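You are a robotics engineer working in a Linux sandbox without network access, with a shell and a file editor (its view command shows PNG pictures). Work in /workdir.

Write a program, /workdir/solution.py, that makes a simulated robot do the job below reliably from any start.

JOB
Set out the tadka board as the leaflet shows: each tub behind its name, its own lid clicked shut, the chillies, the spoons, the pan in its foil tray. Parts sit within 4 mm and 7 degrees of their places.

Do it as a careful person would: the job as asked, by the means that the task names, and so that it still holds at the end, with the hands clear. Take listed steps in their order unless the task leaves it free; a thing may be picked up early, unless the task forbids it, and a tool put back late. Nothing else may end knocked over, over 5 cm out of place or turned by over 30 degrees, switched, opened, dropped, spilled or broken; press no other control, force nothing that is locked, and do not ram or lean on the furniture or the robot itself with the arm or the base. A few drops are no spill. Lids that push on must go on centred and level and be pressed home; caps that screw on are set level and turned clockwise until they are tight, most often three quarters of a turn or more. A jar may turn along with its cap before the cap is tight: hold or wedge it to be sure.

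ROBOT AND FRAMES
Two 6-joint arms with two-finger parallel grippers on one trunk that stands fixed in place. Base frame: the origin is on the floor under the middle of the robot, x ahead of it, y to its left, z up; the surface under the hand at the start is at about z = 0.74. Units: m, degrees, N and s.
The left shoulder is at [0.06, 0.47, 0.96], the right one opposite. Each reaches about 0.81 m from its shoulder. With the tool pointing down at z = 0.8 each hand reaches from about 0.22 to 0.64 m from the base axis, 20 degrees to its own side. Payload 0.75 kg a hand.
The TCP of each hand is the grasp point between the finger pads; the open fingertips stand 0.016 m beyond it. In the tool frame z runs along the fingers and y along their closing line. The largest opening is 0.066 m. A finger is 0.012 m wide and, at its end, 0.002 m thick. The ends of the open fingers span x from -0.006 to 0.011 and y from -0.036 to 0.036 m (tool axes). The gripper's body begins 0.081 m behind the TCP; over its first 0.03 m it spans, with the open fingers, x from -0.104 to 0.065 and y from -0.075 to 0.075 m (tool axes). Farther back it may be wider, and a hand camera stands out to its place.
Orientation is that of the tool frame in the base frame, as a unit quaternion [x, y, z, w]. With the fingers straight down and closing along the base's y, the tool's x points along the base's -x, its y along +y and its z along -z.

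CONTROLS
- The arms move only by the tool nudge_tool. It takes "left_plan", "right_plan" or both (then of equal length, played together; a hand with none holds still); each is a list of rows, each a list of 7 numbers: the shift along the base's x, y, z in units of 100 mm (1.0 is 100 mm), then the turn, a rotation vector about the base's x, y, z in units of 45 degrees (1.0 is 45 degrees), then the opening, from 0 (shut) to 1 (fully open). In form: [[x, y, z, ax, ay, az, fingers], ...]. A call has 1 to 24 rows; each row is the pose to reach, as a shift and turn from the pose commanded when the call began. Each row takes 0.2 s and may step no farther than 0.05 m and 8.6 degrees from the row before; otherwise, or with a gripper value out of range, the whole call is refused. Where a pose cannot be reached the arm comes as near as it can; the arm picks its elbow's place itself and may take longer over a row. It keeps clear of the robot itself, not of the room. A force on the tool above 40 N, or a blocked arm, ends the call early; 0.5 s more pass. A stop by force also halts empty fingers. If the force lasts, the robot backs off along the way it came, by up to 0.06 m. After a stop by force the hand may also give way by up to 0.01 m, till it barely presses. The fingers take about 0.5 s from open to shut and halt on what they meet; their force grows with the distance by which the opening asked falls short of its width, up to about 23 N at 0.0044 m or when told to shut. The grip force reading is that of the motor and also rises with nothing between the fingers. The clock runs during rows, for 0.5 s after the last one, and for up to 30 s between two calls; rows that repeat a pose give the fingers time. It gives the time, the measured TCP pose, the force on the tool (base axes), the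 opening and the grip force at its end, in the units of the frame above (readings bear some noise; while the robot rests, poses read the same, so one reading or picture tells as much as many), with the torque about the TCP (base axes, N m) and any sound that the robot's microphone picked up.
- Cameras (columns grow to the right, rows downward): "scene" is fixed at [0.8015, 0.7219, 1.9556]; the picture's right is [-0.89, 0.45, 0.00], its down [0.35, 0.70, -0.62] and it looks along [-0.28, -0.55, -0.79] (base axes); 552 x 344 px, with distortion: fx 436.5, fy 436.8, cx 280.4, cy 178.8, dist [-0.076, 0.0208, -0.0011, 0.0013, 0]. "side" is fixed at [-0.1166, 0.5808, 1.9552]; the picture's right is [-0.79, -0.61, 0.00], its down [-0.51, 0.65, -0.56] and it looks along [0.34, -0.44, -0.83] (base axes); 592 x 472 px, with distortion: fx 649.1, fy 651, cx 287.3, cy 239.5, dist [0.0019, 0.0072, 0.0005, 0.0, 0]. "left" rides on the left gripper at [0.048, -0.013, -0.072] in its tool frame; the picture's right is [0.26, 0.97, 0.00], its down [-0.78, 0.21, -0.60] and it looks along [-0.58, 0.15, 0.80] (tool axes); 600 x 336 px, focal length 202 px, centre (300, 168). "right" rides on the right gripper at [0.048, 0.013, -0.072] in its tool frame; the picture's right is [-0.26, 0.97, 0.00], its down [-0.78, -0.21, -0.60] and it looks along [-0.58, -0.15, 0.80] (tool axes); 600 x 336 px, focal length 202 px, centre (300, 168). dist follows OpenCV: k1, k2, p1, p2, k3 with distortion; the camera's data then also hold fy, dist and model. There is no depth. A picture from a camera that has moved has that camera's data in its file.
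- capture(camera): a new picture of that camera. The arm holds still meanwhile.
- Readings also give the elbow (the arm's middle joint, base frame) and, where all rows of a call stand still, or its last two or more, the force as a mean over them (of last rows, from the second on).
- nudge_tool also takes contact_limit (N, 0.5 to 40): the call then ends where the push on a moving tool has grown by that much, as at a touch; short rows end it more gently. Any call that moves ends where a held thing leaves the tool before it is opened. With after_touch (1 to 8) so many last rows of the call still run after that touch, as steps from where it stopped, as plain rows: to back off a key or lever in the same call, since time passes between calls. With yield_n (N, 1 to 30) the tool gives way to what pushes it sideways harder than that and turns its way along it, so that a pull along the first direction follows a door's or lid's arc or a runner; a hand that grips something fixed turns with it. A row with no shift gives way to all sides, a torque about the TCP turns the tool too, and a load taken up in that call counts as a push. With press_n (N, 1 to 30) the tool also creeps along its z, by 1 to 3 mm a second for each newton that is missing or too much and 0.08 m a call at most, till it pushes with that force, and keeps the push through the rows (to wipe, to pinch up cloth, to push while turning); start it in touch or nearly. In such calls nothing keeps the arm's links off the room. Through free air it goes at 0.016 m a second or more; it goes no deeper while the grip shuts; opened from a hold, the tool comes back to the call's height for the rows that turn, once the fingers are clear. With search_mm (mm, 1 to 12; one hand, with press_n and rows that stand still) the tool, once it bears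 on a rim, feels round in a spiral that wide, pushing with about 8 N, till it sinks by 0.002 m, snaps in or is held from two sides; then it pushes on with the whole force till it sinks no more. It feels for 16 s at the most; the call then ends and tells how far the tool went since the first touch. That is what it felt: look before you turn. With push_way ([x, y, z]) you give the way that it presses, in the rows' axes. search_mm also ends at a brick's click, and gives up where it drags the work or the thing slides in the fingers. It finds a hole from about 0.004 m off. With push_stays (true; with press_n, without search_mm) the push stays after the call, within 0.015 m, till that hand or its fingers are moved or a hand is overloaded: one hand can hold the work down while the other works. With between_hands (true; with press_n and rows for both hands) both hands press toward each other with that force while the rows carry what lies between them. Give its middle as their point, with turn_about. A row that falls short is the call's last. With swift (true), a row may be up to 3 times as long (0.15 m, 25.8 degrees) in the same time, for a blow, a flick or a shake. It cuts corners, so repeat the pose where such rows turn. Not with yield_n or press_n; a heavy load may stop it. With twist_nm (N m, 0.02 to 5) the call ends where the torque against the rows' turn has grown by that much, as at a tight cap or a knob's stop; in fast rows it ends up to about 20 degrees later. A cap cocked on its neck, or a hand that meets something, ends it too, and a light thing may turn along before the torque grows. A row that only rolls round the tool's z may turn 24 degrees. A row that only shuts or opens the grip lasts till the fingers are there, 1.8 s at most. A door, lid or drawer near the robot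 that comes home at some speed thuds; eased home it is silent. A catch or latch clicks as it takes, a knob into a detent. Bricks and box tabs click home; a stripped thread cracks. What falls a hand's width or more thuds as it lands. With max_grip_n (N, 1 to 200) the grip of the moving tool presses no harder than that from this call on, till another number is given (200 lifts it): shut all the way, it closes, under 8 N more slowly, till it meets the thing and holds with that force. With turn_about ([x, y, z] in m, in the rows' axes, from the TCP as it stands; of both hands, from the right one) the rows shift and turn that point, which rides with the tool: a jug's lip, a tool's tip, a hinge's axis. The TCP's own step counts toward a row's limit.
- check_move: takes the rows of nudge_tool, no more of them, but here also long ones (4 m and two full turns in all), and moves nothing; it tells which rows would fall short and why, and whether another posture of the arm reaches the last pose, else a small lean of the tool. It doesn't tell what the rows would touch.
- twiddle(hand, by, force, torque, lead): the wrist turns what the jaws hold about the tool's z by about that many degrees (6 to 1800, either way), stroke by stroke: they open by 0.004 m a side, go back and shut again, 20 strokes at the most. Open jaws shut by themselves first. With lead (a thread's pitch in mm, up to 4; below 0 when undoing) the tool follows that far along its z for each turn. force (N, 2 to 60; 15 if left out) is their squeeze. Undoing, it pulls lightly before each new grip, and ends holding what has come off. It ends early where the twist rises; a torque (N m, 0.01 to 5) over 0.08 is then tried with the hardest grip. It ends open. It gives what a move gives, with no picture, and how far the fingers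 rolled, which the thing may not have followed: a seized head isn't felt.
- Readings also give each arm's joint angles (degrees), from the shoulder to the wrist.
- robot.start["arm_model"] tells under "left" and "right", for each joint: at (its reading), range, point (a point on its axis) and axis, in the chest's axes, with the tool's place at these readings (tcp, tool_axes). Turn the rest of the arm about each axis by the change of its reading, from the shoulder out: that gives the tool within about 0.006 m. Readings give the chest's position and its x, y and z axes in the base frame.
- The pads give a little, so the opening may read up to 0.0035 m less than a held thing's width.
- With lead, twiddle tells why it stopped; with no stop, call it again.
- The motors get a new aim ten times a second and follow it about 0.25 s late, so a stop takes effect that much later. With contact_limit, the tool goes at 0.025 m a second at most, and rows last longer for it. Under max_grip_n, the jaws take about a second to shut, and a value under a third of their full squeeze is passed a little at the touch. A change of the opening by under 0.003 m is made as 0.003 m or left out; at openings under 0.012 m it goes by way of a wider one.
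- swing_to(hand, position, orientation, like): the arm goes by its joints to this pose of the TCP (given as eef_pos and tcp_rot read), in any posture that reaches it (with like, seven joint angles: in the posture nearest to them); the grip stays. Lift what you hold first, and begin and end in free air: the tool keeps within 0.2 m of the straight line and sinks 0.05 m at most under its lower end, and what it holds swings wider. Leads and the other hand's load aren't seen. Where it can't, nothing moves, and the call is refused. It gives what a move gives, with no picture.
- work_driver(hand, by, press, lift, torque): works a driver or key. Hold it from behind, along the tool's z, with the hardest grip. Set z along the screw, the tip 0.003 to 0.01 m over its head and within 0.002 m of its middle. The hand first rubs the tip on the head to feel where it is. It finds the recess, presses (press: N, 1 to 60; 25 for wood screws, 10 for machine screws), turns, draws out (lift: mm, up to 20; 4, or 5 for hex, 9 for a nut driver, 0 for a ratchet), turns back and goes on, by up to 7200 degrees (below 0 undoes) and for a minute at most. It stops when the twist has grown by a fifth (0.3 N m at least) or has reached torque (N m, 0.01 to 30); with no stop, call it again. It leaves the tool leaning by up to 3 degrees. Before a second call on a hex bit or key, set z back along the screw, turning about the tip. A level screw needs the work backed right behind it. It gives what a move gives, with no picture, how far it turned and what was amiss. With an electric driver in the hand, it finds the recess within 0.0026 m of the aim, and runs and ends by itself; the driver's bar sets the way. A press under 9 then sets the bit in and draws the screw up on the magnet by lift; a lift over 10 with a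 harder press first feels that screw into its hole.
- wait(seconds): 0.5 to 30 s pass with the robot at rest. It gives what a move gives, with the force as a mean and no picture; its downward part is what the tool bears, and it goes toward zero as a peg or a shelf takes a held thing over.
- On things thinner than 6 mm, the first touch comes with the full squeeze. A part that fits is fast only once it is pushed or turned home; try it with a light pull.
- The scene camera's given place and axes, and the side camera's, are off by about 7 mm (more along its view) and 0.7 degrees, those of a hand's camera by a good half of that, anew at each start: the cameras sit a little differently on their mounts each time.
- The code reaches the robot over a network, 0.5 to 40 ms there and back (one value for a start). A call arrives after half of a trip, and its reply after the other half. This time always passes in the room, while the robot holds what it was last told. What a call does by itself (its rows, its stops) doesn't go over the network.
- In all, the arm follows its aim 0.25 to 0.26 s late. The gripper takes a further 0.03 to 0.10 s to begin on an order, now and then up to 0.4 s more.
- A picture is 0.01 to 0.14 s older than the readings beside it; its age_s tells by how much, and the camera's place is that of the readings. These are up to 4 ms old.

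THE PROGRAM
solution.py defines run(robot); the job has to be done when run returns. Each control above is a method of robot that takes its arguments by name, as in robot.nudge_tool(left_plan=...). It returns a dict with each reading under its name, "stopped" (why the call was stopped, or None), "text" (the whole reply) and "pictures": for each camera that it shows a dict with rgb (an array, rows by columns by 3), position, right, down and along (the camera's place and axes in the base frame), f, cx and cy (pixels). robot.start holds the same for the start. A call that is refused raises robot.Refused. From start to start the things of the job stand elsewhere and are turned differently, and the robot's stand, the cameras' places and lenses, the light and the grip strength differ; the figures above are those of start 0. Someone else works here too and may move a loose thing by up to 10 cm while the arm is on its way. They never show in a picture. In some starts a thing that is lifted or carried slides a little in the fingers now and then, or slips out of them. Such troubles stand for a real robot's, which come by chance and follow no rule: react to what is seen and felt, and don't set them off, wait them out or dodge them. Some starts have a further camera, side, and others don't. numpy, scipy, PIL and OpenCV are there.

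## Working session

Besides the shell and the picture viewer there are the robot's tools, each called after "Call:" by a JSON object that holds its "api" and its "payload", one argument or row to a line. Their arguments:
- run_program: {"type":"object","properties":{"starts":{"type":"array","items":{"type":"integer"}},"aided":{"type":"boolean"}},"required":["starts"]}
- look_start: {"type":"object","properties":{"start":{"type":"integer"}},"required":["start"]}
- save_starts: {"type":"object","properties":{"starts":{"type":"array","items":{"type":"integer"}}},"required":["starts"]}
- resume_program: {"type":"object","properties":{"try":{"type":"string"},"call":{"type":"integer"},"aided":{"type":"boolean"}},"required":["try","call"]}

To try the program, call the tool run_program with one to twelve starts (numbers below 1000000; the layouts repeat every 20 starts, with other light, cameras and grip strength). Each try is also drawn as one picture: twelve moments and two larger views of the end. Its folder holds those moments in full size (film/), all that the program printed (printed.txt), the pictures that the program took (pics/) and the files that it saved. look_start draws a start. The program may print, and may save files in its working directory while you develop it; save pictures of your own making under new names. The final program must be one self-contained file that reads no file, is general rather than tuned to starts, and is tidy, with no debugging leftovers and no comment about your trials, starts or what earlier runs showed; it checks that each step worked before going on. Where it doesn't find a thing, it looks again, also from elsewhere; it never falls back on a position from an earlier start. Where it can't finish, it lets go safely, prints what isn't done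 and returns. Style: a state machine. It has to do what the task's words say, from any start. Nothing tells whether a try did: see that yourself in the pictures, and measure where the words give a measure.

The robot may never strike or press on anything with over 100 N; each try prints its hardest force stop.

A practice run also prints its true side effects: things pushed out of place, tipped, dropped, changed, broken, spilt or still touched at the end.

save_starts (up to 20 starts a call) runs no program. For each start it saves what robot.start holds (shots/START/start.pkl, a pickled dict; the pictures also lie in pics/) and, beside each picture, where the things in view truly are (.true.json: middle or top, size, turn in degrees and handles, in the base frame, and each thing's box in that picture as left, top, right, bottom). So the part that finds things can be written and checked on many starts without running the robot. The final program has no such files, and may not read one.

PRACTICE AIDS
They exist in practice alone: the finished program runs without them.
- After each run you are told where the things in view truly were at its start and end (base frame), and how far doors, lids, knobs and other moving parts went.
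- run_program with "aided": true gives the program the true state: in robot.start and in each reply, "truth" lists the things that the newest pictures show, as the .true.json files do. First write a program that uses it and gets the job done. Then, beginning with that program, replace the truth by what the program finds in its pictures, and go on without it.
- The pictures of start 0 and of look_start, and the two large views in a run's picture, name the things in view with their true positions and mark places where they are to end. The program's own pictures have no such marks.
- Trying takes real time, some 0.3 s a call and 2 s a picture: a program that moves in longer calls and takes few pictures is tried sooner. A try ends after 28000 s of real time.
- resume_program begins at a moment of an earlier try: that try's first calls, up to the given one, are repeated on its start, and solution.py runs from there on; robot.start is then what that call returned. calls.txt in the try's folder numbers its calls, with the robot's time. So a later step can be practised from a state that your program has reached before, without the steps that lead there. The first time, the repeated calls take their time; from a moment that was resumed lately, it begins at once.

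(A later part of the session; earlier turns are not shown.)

```bash
cd /workdir; cat src/30_arm.py
```

```text
# ----------------------------------------------------------------------------------------------
# The arms: where they truly are, and how to bring their soft joints to a pose.
# ----------------------------------------------------------------------------------------------
def kalman(covariance, jacobian, miss, noise):
    """The correction of a filter's state for one measurement, and the covariance after it."""
    gain = np.linalg.solve(jacobian @ covariance @ jacobian.T + noise, jacobian @ covariance).T
    keep = np.eye(len(covariance)) - gain @ jacobian
    return gain @ miss, keep @ covariance @ keep.T + gain @ noise @ gain.T


def lever(offset):
    """Carries a twist over to a point that lies this offset away."""
    matrix = np.eye(6)
    matrix[3:, :3] = np.cross(np.eye(3), offset).T
    return matrix


def read_tool(hand, reply):
    return pose(reply[hand + "_eef_pos"], Rotation.from_quat(reply[hand + "_tcp_rot"]).as_matrix())


def read_camera(picture):
    axes = np.array([picture["right"], picture["down"], picture["along"]]).T
    return pose(picture["position"], Rotation.from_matrix(axes).as_matrix())


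class Calibration:
    """Learns the errors of joint readings, arm bases and camera mounts, and where the board lies."""
    FIRST = {"left": 0, "right": 18}
    BOARD = slice(36, 39)

    def __init__(self, start):
        self.mounts = {hand: inverse(read_tool(hand, start)) @ read_camera(start["pictures"][hand])
                       for hand in SIDES}
        self.state = np.zeros(39)
        joints = np.array([0.9, 0.7, 0.7, 2.8, 1.0, 1.5]) * DEG
        base = np.r_[[0.3 * DEG] * 3, [1.5 * MM] * 3]
        mount = np.r_[[0.4 * DEG] * 3, 4 * MM, 4 * MM, 7 * MM]
        self.covariance = np.diag(np.r_[joints, base, mount, joints, base, mount, 1, 1, 1] ** 2)
        self.loosen_board(0.0)

    def errors(self, hand):
        """The joint offsets, the base's twist and the mount's twist."""
        return self.state[self.FIRST[hand]:][:18].reshape(3, 6)

    @property
    def board(self):
        x, y, yaw = self.state[self.BOARD]
        return pose([x, y, BOARD_TOP], rot_z(yaw))

    def loosen_board(self, shift, place=None):
        """Keeps what was learnt so far, but allows that the board has moved by about this much."""
        if place is not None:
            self.state[self.BOARD] = place[0, 3], place[1, 3], yaw_of(place)
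        self.covariance[self.BOARD, self.BOARD] += np.diag([shift, shift, shift / 0.15]) ** 2
        self.prior, self.information, self.sightings = self.state.copy(), np.linalg.inv(self.covariance), []

    def base(self, hand):
        return twisted(np.eye(4), self.errors(hand)[1], shoulder(hand))

    def tool(self, hand, q):
        return self.base(hand) @ forward(hand, q + self.errors(hand)[0])[0]

    def joints(self, hand, tool):
        return joints_for(hand, inverse(self.base(hand)) @ tool) - self.errors(hand)[0]

    def mount(self, hand):
        return twisted(self.mounts[hand], self.errors(hand)[2], self.mounts[hand][:3, 3])

    def camera(self, hand, q):
        return self.tool(hand, q) @ self.mount(hand)

    def camera_jacobian(self, hand, q, mount_only=False):
        tool, joints = forward(hand, q + self.errors(hand)[0])
        eye = self.camera(hand, q)[:3, 3]
        jacobian = np.zeros((6, len(self.state)))
        block = jacobian[:, self.FIRST[hand]:][:, :18]
        block[:, 12:] = np.kron(np.eye(2), tool[:3, :3])
        if not mount_only:
            block[:, :6] = lever(eye - tool[:3, 3]) @ joints
            block[:, 6:12] = lever(eye - shoulder(hand))
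            jacobian[:, self.BOARD] = -lever(eye - self.board[:3, 3])[:, [3, 4, 2]]
        return jacobian

    def doubt(self, hand, q):
        """The covariance of the camera's twist against the board."""
        jacobian = self.camera_jacobian(hand, q)
        return jacobian @ self.covariance @ jacobian.T

    def learn(self, view, fit, mount_only=False):
        """Takes in the board, or the hand's own fingers, as fitted in a view."""
        hand, q, carry = view.hand, view.q, lever(view.eye - fit.centre)
        noise = 2 * carry @ fit.covariance @ carry.T + spread(0.08 * DEG, 0.3 * MM)
        if not mount_only:
            miss = twist_between(self.camera(hand, q), self.board @ inverse(fit.place) @ view.camera)
            if miss @ np.linalg.solve(self.doubt(hand, q) + noise, miss) > 60:
                self.loosen_board(norm(miss[3:]) + 0.15 * norm(miss[:3]))
        else:
            turn = np.kron(np.eye(2), self.tool(hand, q)[:3, :3])
            noise = turn @ noise @ turn.T
        self.sightings.append((hand, q, mount_only, inverse(fit.place) @ view.camera, np.linalg.inv(noise)))
        for round_ in range(3):
            normal, pull = self.information.copy(), self.information @ (self.prior - self.state)
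            for hand, q, mount_only, camera, information in self.sightings:
                landmark = self.tool(hand, q) if mount_only else self.board
                miss = twist_between(self.camera(hand, q), landmark @ camera)
                trust = 1 / max(1.0, miss @ information @ miss / 20) if round_ else 1.0
                jacobian = self.camera_jacobian(hand, q, mount_only)
                normal += trust * jacobian.T @ information @ jacobian
                pull += trust * jacobian.T @ information @ miss
            self.covariance = np.linalg.inv(normal)
            self.state = self.state + self.covariance @ pull


class Servo:
    """Tracks the pose that an arm is told to hold, and how far each joint sags and trails behind it."""
    SAG = np.array([0.0, -1.0, -0.5, 0.0, 0.25, 0.0]) * DEG
    PLAY = np.array([0.1, 0.76, 0.47, 0.15, 0.2, 0.11]) * DEG
    STILL = 0.1 * DEG
    STIFFNESS = np.array([43.0, 265.0, 227.0, 10.0, 37.0, 10.0])

    def __init__(self, hand, q):
        self.hand = hand
        self.sag, self.play = self.SAG.copy(), self.PLAY.copy()
        self.aim = forward(hand, q + self.sag)[0]
        self.covariance = np.diag(np.r_[[0.7 * DEG] * 3, [4 * MM] * 3, 0.5 * self.PLAY, 0.2 * self.PLAY] ** 2)

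    def aim_for(self, q, change):
        """What to ask for so that the joints, moving by `change`, come to rest at q."""
        return forward(self.hand, q + self.sag + self.play * np.clip(change / self.STILL, -1, 1))[0]

    def bend(self, q, push):
        """How far the joints give when the tool pushes with this force."""
        return push @ forward(self.hand, q)[1][3:] / self.STIFFNESS

    def loosen(self, sag=0.0, aim=0.0):
        self.covariance += np.diag(np.r_[np.zeros(3), [aim] * 3, sag * self.PLAY, np.zeros(6)] ** 2)

    def lose_track(self, q):
        self.aim = forward(self.hand, q + self.sag)[0]
        self.loosen(aim=6 * MM)

    def learn(self, q, change, travel):
        """Takes in where the joints came to rest in free air after a last move by `change`."""
        self.loosen(sag=0.05 + 0.7 * math.sqrt(travel))
        lag = joints_for(self.hand, self.aim) - q - self.sag
        moved = np.abs(change) > 1.5 * self.STILL
        way = np.where(moved, np.sign(change), np.sign(lag))
        taut = moved | (np.abs(lag) > self.play)
        if np.abs(lag).max() > 4 * DEG:
            self.lose_track(q)
            return
        if not taut.any():
            return
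        per_twist = np.linalg.pinv(forward(self.hand, q)[1], 0.01)
        noise = per_twist @ spread(0.14 * DEG, 0.5 * MM) @ per_twist.T + np.eye(6) * (0.03 * DEG) ** 2
        jacobian = np.c_[-per_twist[:, :3] @ self.aim[:3, :3], -per_twist[:, 3:], np.eye(6), np.diag(way)]
        step, self.covariance = kalman(self.covariance, jacobian[taut], (lag - way * self.play)[taut],
                                       noise[np.ix_(taut, taut)])
        self.aim = pose(self.aim[:3, 3] + step[3:6], self.aim[:3, :3] @ from_rotvec(step[:3]))
        self.sag = self.sag + step[6:12]
        self.play = np.clip(self.play + step[12:], 0.4 * self.PLAY, 2 * self.PLAY)


def heading_of(hand, tool):
    """The tool's heading, counted so that the wrist needn't pass its stop between two headings."""
    x, y, _ = tool[:3, 3] - shoulder(hand)
    outward = math.atan2(y, x)
    return outward + wrap(yaw_of(tool[:3, :3] @ rot_y(math.pi)) - outward)


def between(hand, first, second, share):
    """A pose on the straight way between two, with heading and lean changing evenly."""
    headings = [heading_of(hand, tool) for tool in (first, second)]
    leans = [pose(tool[:3, 3], rot_z(-heading) @ tool[:3, :3]) for tool, heading in zip((first, second), headings)]
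    middle = blend(*leans, share)
    return pose(middle[:3, 3], rot_z(headings[0] + share * (headings[1] - headings[0])) @ middle[:3, :3])


def steps_along(hand, corners, stride):
    """Poses along the corners, at most a stride apart, that set out and arrive gently."""
    lengths = []
    for first, second in zip(corners, corners[1:]):
        turn = abs(heading_of(hand, second) - heading_of(hand, first))
        turn += abs(tilt_of(second) - tilt_of(first))
        twist = twist_between(first, second)
        lengths.append(max(norm(twist[3:]) / stride, max(turn, norm(twist[:3])) / min(6 * DEG, 5 * stride)))
    steps = []
    for first, second, length in zip(corners, corners[1:], lengths):
        count = math.ceil(length + 1) if length > 1 else 1
        pace = np.minimum(1.0, 0.5 * np.minimum(np.arange(count) + 1, count - np.arange(count)))
        steps += [between(hand, first, second, share) for share in np.cumsum(pace) / pace.sum()]
    return steps


class Setback(Exception):
    """A step has not worked."""


class Slip(Setback):
    """The held thing has shifted in the fingers, or left them."""


class Arm:
    """One arm, moved in true coordinates."""

    def __init__(self, robot, hand, calibration):
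        self.robot, self.hand, self.calibration = robot, hand, calibration
        self.clicked = False
        self.read(robot.start)
        self.servo = Servo(hand, self.q)
        self.opening = self.width

    def read(self, reply):
        side = -SIDES[self.hand]
        angles = np.radians(reply[self.hand + "_joint angles"])[[0, 1, 3, 4, 5, 6]] * [side, 1, 1, side, 1, side]
        tool, jacobian = forward(self.hand, angles)
        weights = np.r_[[0.7] * 3, [12.0] * 3]
        jacobian, miss = jacobian * weights[:, None], twist_between(tool, read_tool(self.hand, reply)) * weights
        self.q = angles + np.linalg.solve(jacobian.T @ jacobian + np.eye(6), jacobian.T @ miss)
        self.width, self.grip = reply[self.hand + "_gripper_width"], reply[self.hand + "_grip_force"]
        self.reply = reply
        self.clicked |= any(sound in str(reply.get("heard")) for sound in ("snap", "click"))

    @property
    def tool(self):
        return self.calibration.tool(self.hand, self.q)

    def joints(self, tools):
        return self.calibration.joints(self.hand, np.asarray(tools))

    def can_follow(self, tools):
        joints = self.joints(tools)
        return slack(joints).min() > 0 and np.abs(np.diff(joints, axis=0)).max(initial=0) < 40 * DEG

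    def aims_along(self, tools, push=NO_PUSH):
        joints = np.vstack([self.q, self.joints(tools)])
        changes = np.diff(joints, axis=0)
        for k in range(1, len(changes)):
            changes[k] += 0.7 * np.clip(changes[k - 1], -self.servo.STILL, self.servo.STILL)
        return [self.servo.aim_for(q + self.servo.bend(q, push), change)
                for q, change in zip(joints[1:], changes)], changes[-1]

    def rows(self, aims):
        share = min(1.0, self.opening / FULL_OPENING)
        twists = [twist_between(self.servo.aim, aim) for aim in aims]
        return [np.r_[twist[3:] / 0.1, twist[:3] / (45 * DEG), share].tolist() for twist in twists]

    def send(self, aims, **options):
        """Plays the aims in as many calls as they need."""
        spaced = [self.servo.aim]
        for aim in aims:
            last, twist = spaced[-1], twist_between(spaced[-1], aim)
            count = 1 + int(max(norm(twist[:3]) / (8.4 * DEG), norm(twist[3:]) / 0.048))
            spaced += [blend(last, aim, (k + 1) / count) for k in range(count)]
        del spaced[0]
        while spaced:
            count = min(24, len(spaced))
            while norm(to_rotvec(spaced[count - 1][:3, :3] @ self.servo.aim[:3, :3].T)) > 140 * DEG:
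                count -= 1
            batch, spaced = spaced[:count], spaced[count:]
            self.read(self.robot.nudge_tool(**{self.hand + "_plan": self.rows(batch)}, **options))
            self.servo.aim = batch[-1]
            self.check_reply()

    def check_reply(self):
        why = self.reply["stopped"] or "out of reach" * ("out of reach" in self.reply["text"])
        if why:
            self.servo.lose_track(self.q)
            raise (Slip if "left the tool" in why else Setback)(why)

    def move(self, *corners, stride=0.03, free=True, push=NO_PUSH):
        """Goes along straight lines through the corners. Unless `free`, the tool may touch things."""
        before, tools = self.q, steps_along(self.hand, [self.tool, *corners], stride)
        aims, change = self.aims_along(tools, push)
        self.send(aims)
        if free:
            if len(tools) <= 2:
                change = (self.q - before) * ((self.q - before) * change > 0)
            self.servo.learn(self.q, change, np.abs(self.q - before).max())

    def settle(self, target, sideways=0.7 * MM, height=1.2 * MM, tries=4):
        """Corrects the tool till it rests at the target, and tells whether it does."""
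        for left in range(tries, -1, -1):
            miss = twist_between(self.tool, target)
            if norm(miss[3:5]) < sideways and abs(miss[5]) < height and norm(miss[:3]) < 0.7 * DEG + sideways / 0.13:
                return True
            if left:
                self.move(target)
        return False

    def push_down(self, contact, force):
        """Presses straight down with about this force where the tool, at the pose `contact`, is borne."""
        q = self.joints(contact)
        bend = self.servo.bend(q, -force * UP)
        aim = self.servo.aim_for(q + bend, bend)
        self.send([blend(self.servo.aim, aim, 0.5), aim])

    def relax(self):
        """Asks for the pose that the tool has, so that it stops pushing on what it touches."""
        self.send([self.servo.aim_for(self.q, np.zeros(6))])

    def within_reach(self, tool):
        """The pose, or one close by and no lower that is clear of the joints' stops and of the stretched arm."""
        steps = np.vstack([np.eye(6), -np.eye(6)[:5]]) * np.repeat([2 * DEG, 6 * MM], 3)
        for _ in range(10):
            if slack(self.joints(tool)) < LEAST_SLACK:
                tool = max((twisted(tool, step, tool[:3, 3]) for step in steps), key=lambda to: slack(self.joints(to)))
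        return tool

    def limber_up(self):
        if slack(self.q) < LEAST_SLACK / 2:
            self.send([self.servo.aim_for(self.joints(self.within_reach(self.tool)), np.zeros(6))])

    def swing_home(self):
        """Goes back by its joints to where it stood at first."""
        home = {name: self.robot.start[f"{self.hand}_{reading}"] for name, reading in
                (("position", "eef_pos"), ("orientation", "tcp_rot"), ("like", "joint angles"))}
        self.read(self.robot.swing_to(hand=self.hand, **home))
        self.servo.lose_track(self.q)

    def set_opening(self, opening, rows=1, **options):
        self.opening = opening
        self.send([self.servo.aim] * rows, **options)

    def nip(self, most, widest):
        """Closes on a thin wall again and again till it is just held, or proves too wide. The jaws stop up to a
        millimetre off what is asked, and squeeze with their whole force if the wall stops them much short of that."""
        wall = 4.5 * MM
        for attempt in range(36):
            opening = max(2.4 * MM, wall - (0.12 + 0.01 * attempt) * MM)
            with contextlib.suppress(Slip):
                self.set_opening((12 - attempt % 5) * MM, max_grip_n=200)
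                self.set_opening(opening, rows=2)
            if self.grip > (1.4 if self.width > widest + 0.3 * MM else max(1.8, 2.8 - 0.06 * attempt)):
                break
            wall = (wall + self.width) / 2 if self.grip > 0.8 else min(wall, self.width)
        with contextlib.suppress(Slip):
            self.set_opening(opening, max_grip_n=most)

    def picture(self):
        return self.robot.capture(camera=self.hand)["pictures"][self.hand]

    def view(self, picture, q):
        """A picture that was taken at these joint angles, with the fingers left out."""
        view = View(picture, self.calibration.camera(self.hand, q), self.hand, q)
        cover_fingers(view, self.calibration.tool(self.hand, q), self.width)
        return view

    def calibrate_mount(self, pictures):
        view, fit = fit_fingers(pictures, self.calibration.mounts[self.hand])
        view.hand, view.q = self.hand, self.q
        if fit.share > 0.6:
            self.calibration.learn(view, fit, mount_only=True)


def move_together(arms, paths):
    """Takes both tools along their paths in step."""
    aims = [arm.aims_along(path)[0] for arm, path in zip(arms, paths)]
    for first in range(0, len(aims[0]), 24):
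        batches = [some[first:first + 24] for some in aims]
        reply = arms[0].robot.nudge_tool(**{arm.hand + "_plan": arm.rows(batch) for arm, batch in zip(arms, batches)})
        for arm, batch in zip(arms, batches):
            arm.read(reply)
            arm.servo.aim = batch[-1]
        if reply["stopped"]:
            for arm in arms:
                arm.servo.lose_track(arm.q)
            return
```

```bash
cd /workdir/dev; cat util.py | head -70; cat > t_sp.py <<'EOF'
from util import *
import lib,util
run=sys.argv[1]
R,L,F=rec(run); j=snap(run,0); S=pickle.load(open(f'/workdir/runs/{run}/snap.pkl','rb')); n=S[0][1]; cal=j.calibration
vs=[vw(run,k,cal) for k in range(1,n+1)]; sc=j.scene; sp=sc.spoons[2]
T={}
for _,_,r in L[:S[0][0]]:
    for t in r.get('truth') or []: T[t['name']]=t
print([(k,np.round(np.array(t['centre'])*1000),t['yaw']) for k,t in T.items() if 'spoon' in k])
print([(s.name,(s.place[:3,3]/MM).round(),round(yaw_of(s.place)/DEG)) for s in sc.spoons+[sc.holder] if s.place is not None])
sp.place=None; sc.holder.place=None
o=lib.fit_thing
def f(th,g,*a):
    r=o(th,g,*a); print((g[:3,3]/MM).round(),round(yaw_of(g)/DEG),round(tilt_of(g)/DEG),'->',(r.place[:3,3]/MM).round(),round(yaw_of(r.place)/DEG),f'{r.share:.2f}/{r.seen} m{r.matched:.0f} p{r.painted:.2f}',th.accepts(r)); return r
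lib.fit_thing=f
c=np.median([s.centre for s in sc.spoons[:2]],0)
sc.search(sp,vs,area_round(c,0.13))
EOF
python3 t_sp.py 075_start91 | cut -c1-200 | head -40
```

```text
import sys,os,glob,json,pickle,subprocess,time
subprocess.run([sys.executable,'/workdir/dev/build.py'])
sys.path.insert(0,'/workdir/dev')
from lib import *
np.set_printoptions(precision=2,suppress=True,linewidth=170)
def shot(s): return pickle.load(open(f'/workdir/shots/{s}/start.pkl','rb'))
def shot_truth(s): return json.load(open(f'/workdir/shots/{s}/pics/000_scene.true.json'))['things']
def cam_pose(c): return pose(c['position'],Rotation.from_matrix(np.array([c['right'],c['down'],c['along']]).T).as_matrix())
def read_pose(h,r): return pose(r[h+'_eef_pos'],Rotation.from_quat(r[h+'_tcp_rot']).as_matrix())
def board_truth(t):
    b=[x for x in t if 'board' in x['name']][0]; return pose([*b['centre'][:2],0.766],rot_z(b['yaw']*DEG))
def captures(run):
    """yields (file, camera name, picture, last readings, truth) for each capture of a run"""
    L=pickle.load(open(f'/workdir/runs/{run}/log.pkl','rb')); fs=[f for f in sorted(glob.glob(f'/workdir/runs/{run}/pics/*.png'),key=lambda f:int(os.path.basename(f).split('_')[0])) if not os.path.basename(f).startswith('000_')]
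    last=L[0][2]; k=0
    for n,a,r in L[1:]:
        if 'left_eef_pos' in r: last=r
        if n=='capture':
            c=a['camera']; p=dict(r['pictures'][c]); f=fs[k]; k+=1; assert c in f,(f,c)
            p['rgb']=cv2.imread(f)[...,::-1].copy(); yield os.path.basename(f)[:-4],c,p,last,r.get('truth')
def save(n,im): cv2.imwrite(f'/workdir/view/{n}.png',np.ascontiguousarray(np.clip(im,0,255).astype(np.uint8)[...,::-1]))
def canvas(view,k=1.5,gamma=1.0):
    im=(255*(view.rgb/255)**gamma).astype(np.uint8); return cv2.resize(im,None,fx=k,fy=k,interpolation=cv2.INTER_CUBIC)
def dots(im,uv,k=1.5,col=(0,255,0),r=1):
    for u in np.atleast_2d(uv): cv2.circle(im,tuple(np.rint((u+.5)*k-.5).astype(int).tolist()),r,col,-1)
def text(im,t,y=14): cv2.putText(im,t,(3,y),0,.45,(0,0,0),3); cv2.putText(im,t,(3,y),0,.45,(255,255,0),1)
def sheet(n,ims,cols):
    H=max(i.shape[0] for i in ims);W=max(i.shape[1] for i in ims)
    ims=[cv2.copyMakeBorder(i,0,H-i.shape[0],0,W-i.shape[1],0) for i in ims]
    while len(ims)%cols: ims.append(np.zeros_like(ims[0]))
    save(n,np.vstack([np.hstack(ims[i:i+cols]) for i in range(0,len(ims),cols)]))
def readq(h,r):
    a=np.radians(r[h+'_joint angles'])[[0,1,3,4,5,6]]
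    return a*[-1,1,1,-1,1,-1] if h=='left' else a
def plot(series,w=300,h=200,title='',ylim=None,marks=True):
    im=np.full((h,w,3),255,np.uint8); cols=[(0,0,255),(255,0,0),(0,160,0),(200,120,0),(150,0,200),(0,0,0)]
    series=[np.c_[np.arange(len(s)),s] if np.ndim(s)==1 else np.array(s) for s in series]; a=np.vstack(series); lo,hi=a.min(0),a.max(0)+1e-9
    if ylim: lo[1],hi[1]=ylim
    for s,c in zip(series,cols):
        p=np.rint(((s-lo)/(hi-lo)*[1,-1]+[0,1])*[w-10,h-24]+[5,18]).astype(np.int32)
        if marks!='only': cv2.polylines(im,[p],False,c)
        if marks:
            for u in p: cv2.circle(im,tuple(u.tolist()),1,c,-1)
    cv2.putText(im,f'{title} [{lo[1]:.2f},{hi[1]:.2f}]',(3,12),0,.4,(0,0,0)); cv2.rectangle(im,(0,0),(w-1,h-1),(180,180,180)); return im
def load_cal(run):
    rec,state,cov,mounts=pickle.load(open(f'/workdir/runs/{run}/rec.pkl','rb'))
    cal=Calibration.__new__(Calibration); cal.state,cal.covariance,cal.mounts=state,cov,mounts; return rec,cal
def refine_shape(items,x0,sd,reaches=(8,6,4,3,2,1.5),thr=.04,quiet=False):
    """items(x) -> list of (view, outline in world, keep-mask or None). Gauss-Newton on edge offsets."""
    x=np.array(x0,float); sd=np.array(sd,float)
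    for reach in reaches:
        base=items(x); J=[];r=[];A=[]
        for v,o,k in base:
            off,ac=find_edges(v,o,reach); ok=np.isfinite(off)&v.shows(v.project(o.points))&(True if k is None else k); A.append((ok,ac,v.project(o.points))); r.append(off[ok])
        r=np.concatenate(r)
        for i in range(len(x)):
            d=np.zeros(len(x)); d[i]=sd[i]*1e-3+1e-12
            J.append(np.concatenate([(((v.project(o.points)-p)*ac).sum(1))[ok] for (v,o,_),(ok,ac,p) in zip(items(x+d),A)])/1e-3)
        J=np.array(J).T; u=(x-x0)/sd; s=np.zeros(len(x)); sc=max(.4,reach/4)
        for _ in range(6):
            e=r-J@s; W=J.T/(1+(e/sc)**2)/(4*sc*sc); H=W@J+np.eye(len(x)); s=np.linalg.solve(H,W@r-u)
        x=x+s*sd
    if not quiet: print('n',len(r),'median |e|',np.median(abs(e)).round(3),'in .8',(abs(e)<.8).mean().round(2))
    return x,np.sqrt(np.diag(np.linalg.inv(H)))*sd
def views(run,tag=None):
    rec,cal=load_cal(run); out=[]
    for r,c in zip(rec,captures(run)):
        if tag is None or r[0]==tag:
            v=View(c[2],cal.camera(r[1],r[2]),r[1],r[2]); v.tool=cal.tool(r[1],r[2]); v.name=c[0]; v.truth=c[4]; cover_fingers(v,v.tool,r[3]); out.append(v)
    return out
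[('large ghee spoon', array([559., 217., 818.]), -88.0), ('medium cumin spoon', array([553., 320., 811.]), -88.0), ('small hing spoon', array([553., 268., 806.]), -88.0)]
[('large spoon', array([550., 220., 754.]), -89), ('medium spoon', array([545., 323., 753.]), -88), ('small spoon', array([549., 271., 752.]), -66), ('spoon holder', array([547., 272., 750.]), 92)]
[553. 274. 753.] -60 0 -> [554. 276. 752.] -64 0.48/270 m130 p1.00 False
[541. 322. 753.] -120 0 -> [538. 324. 754.] -124 0.37/280 m103 p1.00 False
[553. 326. 753.] -60 0 -> [553. 326. 753.] -60 0.00/0 m0 p0.00 False
[453. 238. 753.] -60 0 -> [451. 239. 755.] -62 0.27/331 m90 p1.00 False
[501. 282. 753.] -90 0 -> [499. 281. 753.] -87 0.19/312 m60 p1.00 False
[553. 226. 753.] -120 0 -> [554. 225. 753.] -119 0.37/90 m33 p1.00 False
[530. 142. 750.] 90 87 -> [530. 138. 749.] 88 0.25/526 m129 p1.00 False
[558. 142. 750.] 90 87 -> [560. 141. 749.] 93 0.43/517 m221 p1.00 False
[459. 142. 750.] -90 87 -> [459. 136. 748.] -86 0.34/538 m185 p1.00 False
[371. 361. 750.] -75 87 -> [371. 354. 750.] -75 0.09/111 m10 p1.00 False
[536. 305. 750.] 38 87 -> [538. 307. 750.] 44 0.21/182 m38 p1.00 False
[537. 286. 750.] 30 87 -> [536. 286. 749.] 32 0.27/245 m67 p1.00 False
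[542. 142. 741.] 90 87 -> [543. 140. 747.] 91 0.35/512 m181 p1.00 False
[522. 142. 741.] 90 87 -> [524. 147. 741.] 97 0.48/504 m244 p1.00 False
[463. 142. 741.] -90 87 -> [463. 137. 739.] -87 0.29/539 m154 p1.00 False
[534. 295. 741.] 112 87 -> [537. 295. 744.] 112 0.33/328 m108 p1.00 False
[521. 377. 741.] 82 87 -> [523. 385. 740.] 91 0.17/303 m50 p1.00 False
[518. 279. 741.] 105 87 -> [518. 276. 744.] 107 0.23/405 m92 p1.00 False
[447. 397. 767.] -128 87 -> [447. 393. 764.] -126 0.25/392 m97 p1.00 False
[522. 357. 767.] 75 87 -> [522. 352. 767.] 73 0.09/202 m19 p1.00 False
[367. 357. 767.] -75 87 -> [365. 352. 766.] -73 0.07/115 m8 p1.00 False
[534. 142. 767.] 90 87 -> [536. 141. 769.] 88 0.18/487 m90 p1.00 False
[541. 347. 767.] 180 87 -> [540. 347. 771.] -179 0.42/483 m203 p1.00 False
[541. 331. 767.] 180 87 -> [541. 329. 768.] -180 0.28/417 m118 p1.00 False
[534. 142. 751.] -90 90 -> [534. 138. 749.] -93 0.28/441 m125 p1.00 False
[558. 142. 751.] -90 90 -> [560. 141. 750.] -87 0.48/443 m213 p1.00 False
[463. 142. 751.] 90 90 -> [464. 136. 749.] 94 0.40/438 m174 p1.00 False
[522. 357. 751.] -113 90 -> [518. 350. 750.] -116 0.10/184 m19 p1.00 False
[371. 361. 751.] 105 90 -> [372. 351. 751.] 110 0.11/106 m12 p1.00 False
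[514. 283. 751.] -68 90 -> [515. 286. 750.] -67 0.29/312 m91 p1.00 False
[526. 142. 742.] -90 90 -> [524. 141. 745.] -89 0.36/437 m159 p1.00 False
[574. 142. 742.] -90 90 -> [573. 141. 746.] -92 0.26/459 m120 p1.00 False
[447. 142. 742.] 90 90 -> [447. 145. 744.] 86 0.27/404 m110 p1.00 False
[522. 369. 742.] -105 90 -> [516. 363. 741.] -109 0.06/223 m13 p1.00 False
[463. 142. 742.] 90 90 -> [463. 137. 740.] 93 0.33/430 m142 p1.00 False
[549. 311. 742.] 0 90 -> [547. 314. 739.] 1 0.54/413 m221 p1.00 True
```

```bash
cd /workdir/dev; python3 - <<'EOF'
from ed import sub
sub('26_','''    """A way to lie: the pose over a point of the support, the yaws to try, and the likely supports."""''',
'''    """A way to lie: the pose over a point of the support, the yaws to try, and the likely supports.
    Below the height `hidden` it is not seen; a fit may fall short of the usual share by `allowance`."""''')
sub('26_','''    hidden: float = -1.0
''','''    hidden: float = -1.0
    allowance: float = 0.0
''')
sub('26_','''    def accepts(self, fit):
        return fit.matched > self.least_share * (fit.seen + 10) and fit.painted > 0.35''','''    def accepts(self, fit, allowance=0.0):
        return fit.matched > (self.least_share - allowance) * (fit.seen + 10) and fit.painted > 0.35''')
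sub('26_','math.pi, hidden=36 * MM)','math.pi, 36 * MM, 0.08)')
sub('26_','''[0, -self.bowl[2, 3], 0]), 48)''','''[0, -self.bowl[2, 3], 0]), 48, allowance=-0.05)''')
sub('40_','if fits and thing.accepts(max(fits, key=worth)):','if fits and thing.accepts(max(fits, key=worth), rest.allowance):')
EOF
python3 b_survey.py 075_start91 075_start95 077_start139 074_start55; python3 build.py dev/trace.py 2>&1 | tail -1; cd ..; python3 dev/build.py dev/trace.py; echo "_MAX=1500" >> solution.py; python3 -c "import solution"
```

```text
075_start95 28 ['ghee tub 10mm 0.56', 'hing tub 9mm 0.53', 'cumin tub 12mm 0.75', 'mustard tub 11mm 0.70', 'garlic tub 12mm 0.51', 'turmeric tub 11mm 0.57', 'yellow lid 11mm 0.89', 'large spoon 434mm 0.44', 'medium spoon 480mm 0.53', 'small spoon 534mm 0.46', 'spoon holder MISSING', 'mat of the pan MISSING']
077_start139 29 ['cumin tub 9mm 0.85', 'small spoon 11mm 0.61']
074_start55 25 ['ghee tub 10mm 0.76', 'hing tub 10mm 0.73', 'cumin tub 12mm 0.89', 'mustard tub 11mm 0.86', 'garlic tub 12mm 0.78', 'turmeric tub 11mm 0.71', 'yellow lid 11mm 0.94', 'large spoon 353mm 0.47', 'medium spoon 575mm 0.55', 'small spoon 554mm 0.60', 'spoon holder 525mm 0.52', 'mat of the pan MISSING']
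cpu [28.5 30. ] 4
Pan [0.67 0.72 0.87 0.87]
Foil [0.68 0.72 0.79 0.8 ]
Tub [0.47 0.51 0.53 0.53 0.54 0.56]
Lid [0.6  0.7  0.71 0.72 0.72 0.78]
Chilli [0.72 0.73 0.79 0.8  0.8  0.83]
Spoon [0.44 0.46 0.47 0.5  0.53 0.55]
FileNotFoundError: [Errno 2] No such file or directory: 'dev/trace.py'
```

```bash
cd /workdir/dev; python3 - <<'EOF'
from ed import sub
sub('26_','''    def accepts(self, fit, allowance=0.0):
        return fit.matched > (self.least_share - allowance) * (fit.seen + 10) and fit.painted > 0.35''','''    def margin(self, fit):
        """By how much the share of the outline that a fit has matched is more than enough."""
        return fit.matched / (fit.seen + 10) - self.least_share if fit.painted > 0.35 else -1.0

    def accepts(self, fit):
        return self.margin(fit) > 0''')
sub('40_','''    doubtful = []
    for rest in thing.rests:
        for height in rest.heights:
''','''    doubtful, best, best_margin = [], None, 0.0
    for rest in thing.rests:
        for height in rest.heights if best_margin < 0.15 else ():
''')
sub('40_','''            if fits and thing.accepts(max(fits, key=worth), rest.allowance):
                return best_turned(thing, max(fits, key=worth), views, solids)
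            doubtful += fits
''','''            margin = thing.margin(max(fits, key=worth)) + rest.allowance if fits else -1.0
            if margin > best_margin:
                best, best_margin = max(fits, key=worth), margin
                break
            doubtful += fits
    if best is not None:
        return best_turned(thing, best, views, solids)
''')
EOF
python3 b_survey.py 075_start91 075_start95 077_start139 074_start55 077_start12
```

```text
075_start95 59 ['ghee tub 10mm 0.56', 'hing tub 9mm 0.53', 'cumin tub 12mm 0.75', 'mustard tub 11mm 0.70', 'garlic tub 12mm 0.51', 'turmeric tub 11mm 0.57', 'yellow lid 11mm 0.89']
077_start139 28 ['cumin tub 9mm 0.85', 'small spoon 11mm 0.61']
074_start55 40 ['ghee tub 10mm 0.76', 'hing tub 10mm 0.73', 'cumin tub 12mm 0.89', 'mustard tub 11mm 0.86', 'garlic tub 12mm 0.78', 'turmeric tub 11mm 0.71', 'yellow lid 11mm 0.94']
077_start126 29 ['spoon holder 29mm 0.76']
cpu [29. 59.] 11
Pan [0.67 0.72 0.74 0.83 0.83 0.85]
Foil [0.68 0.7  0.71 0.72 0.74 0.75]
Tub [0.47 0.48 0.51 0.53 0.53 0.53]
Lid [0.55 0.6  0.7  0.71 0.71 0.72]
Chilli [0.69 0.72 0.72 0.73 0.76 0.79]
Spoon [0.5  0.61 0.64 0.7  0.71 0.72]
```

```bash
cd /workdir; python3 dev/build.py dev/trace.py; echo "_MAX=1500" >> solution.py; python3 -c "import solution" && echo ok
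```

```text
ok
```

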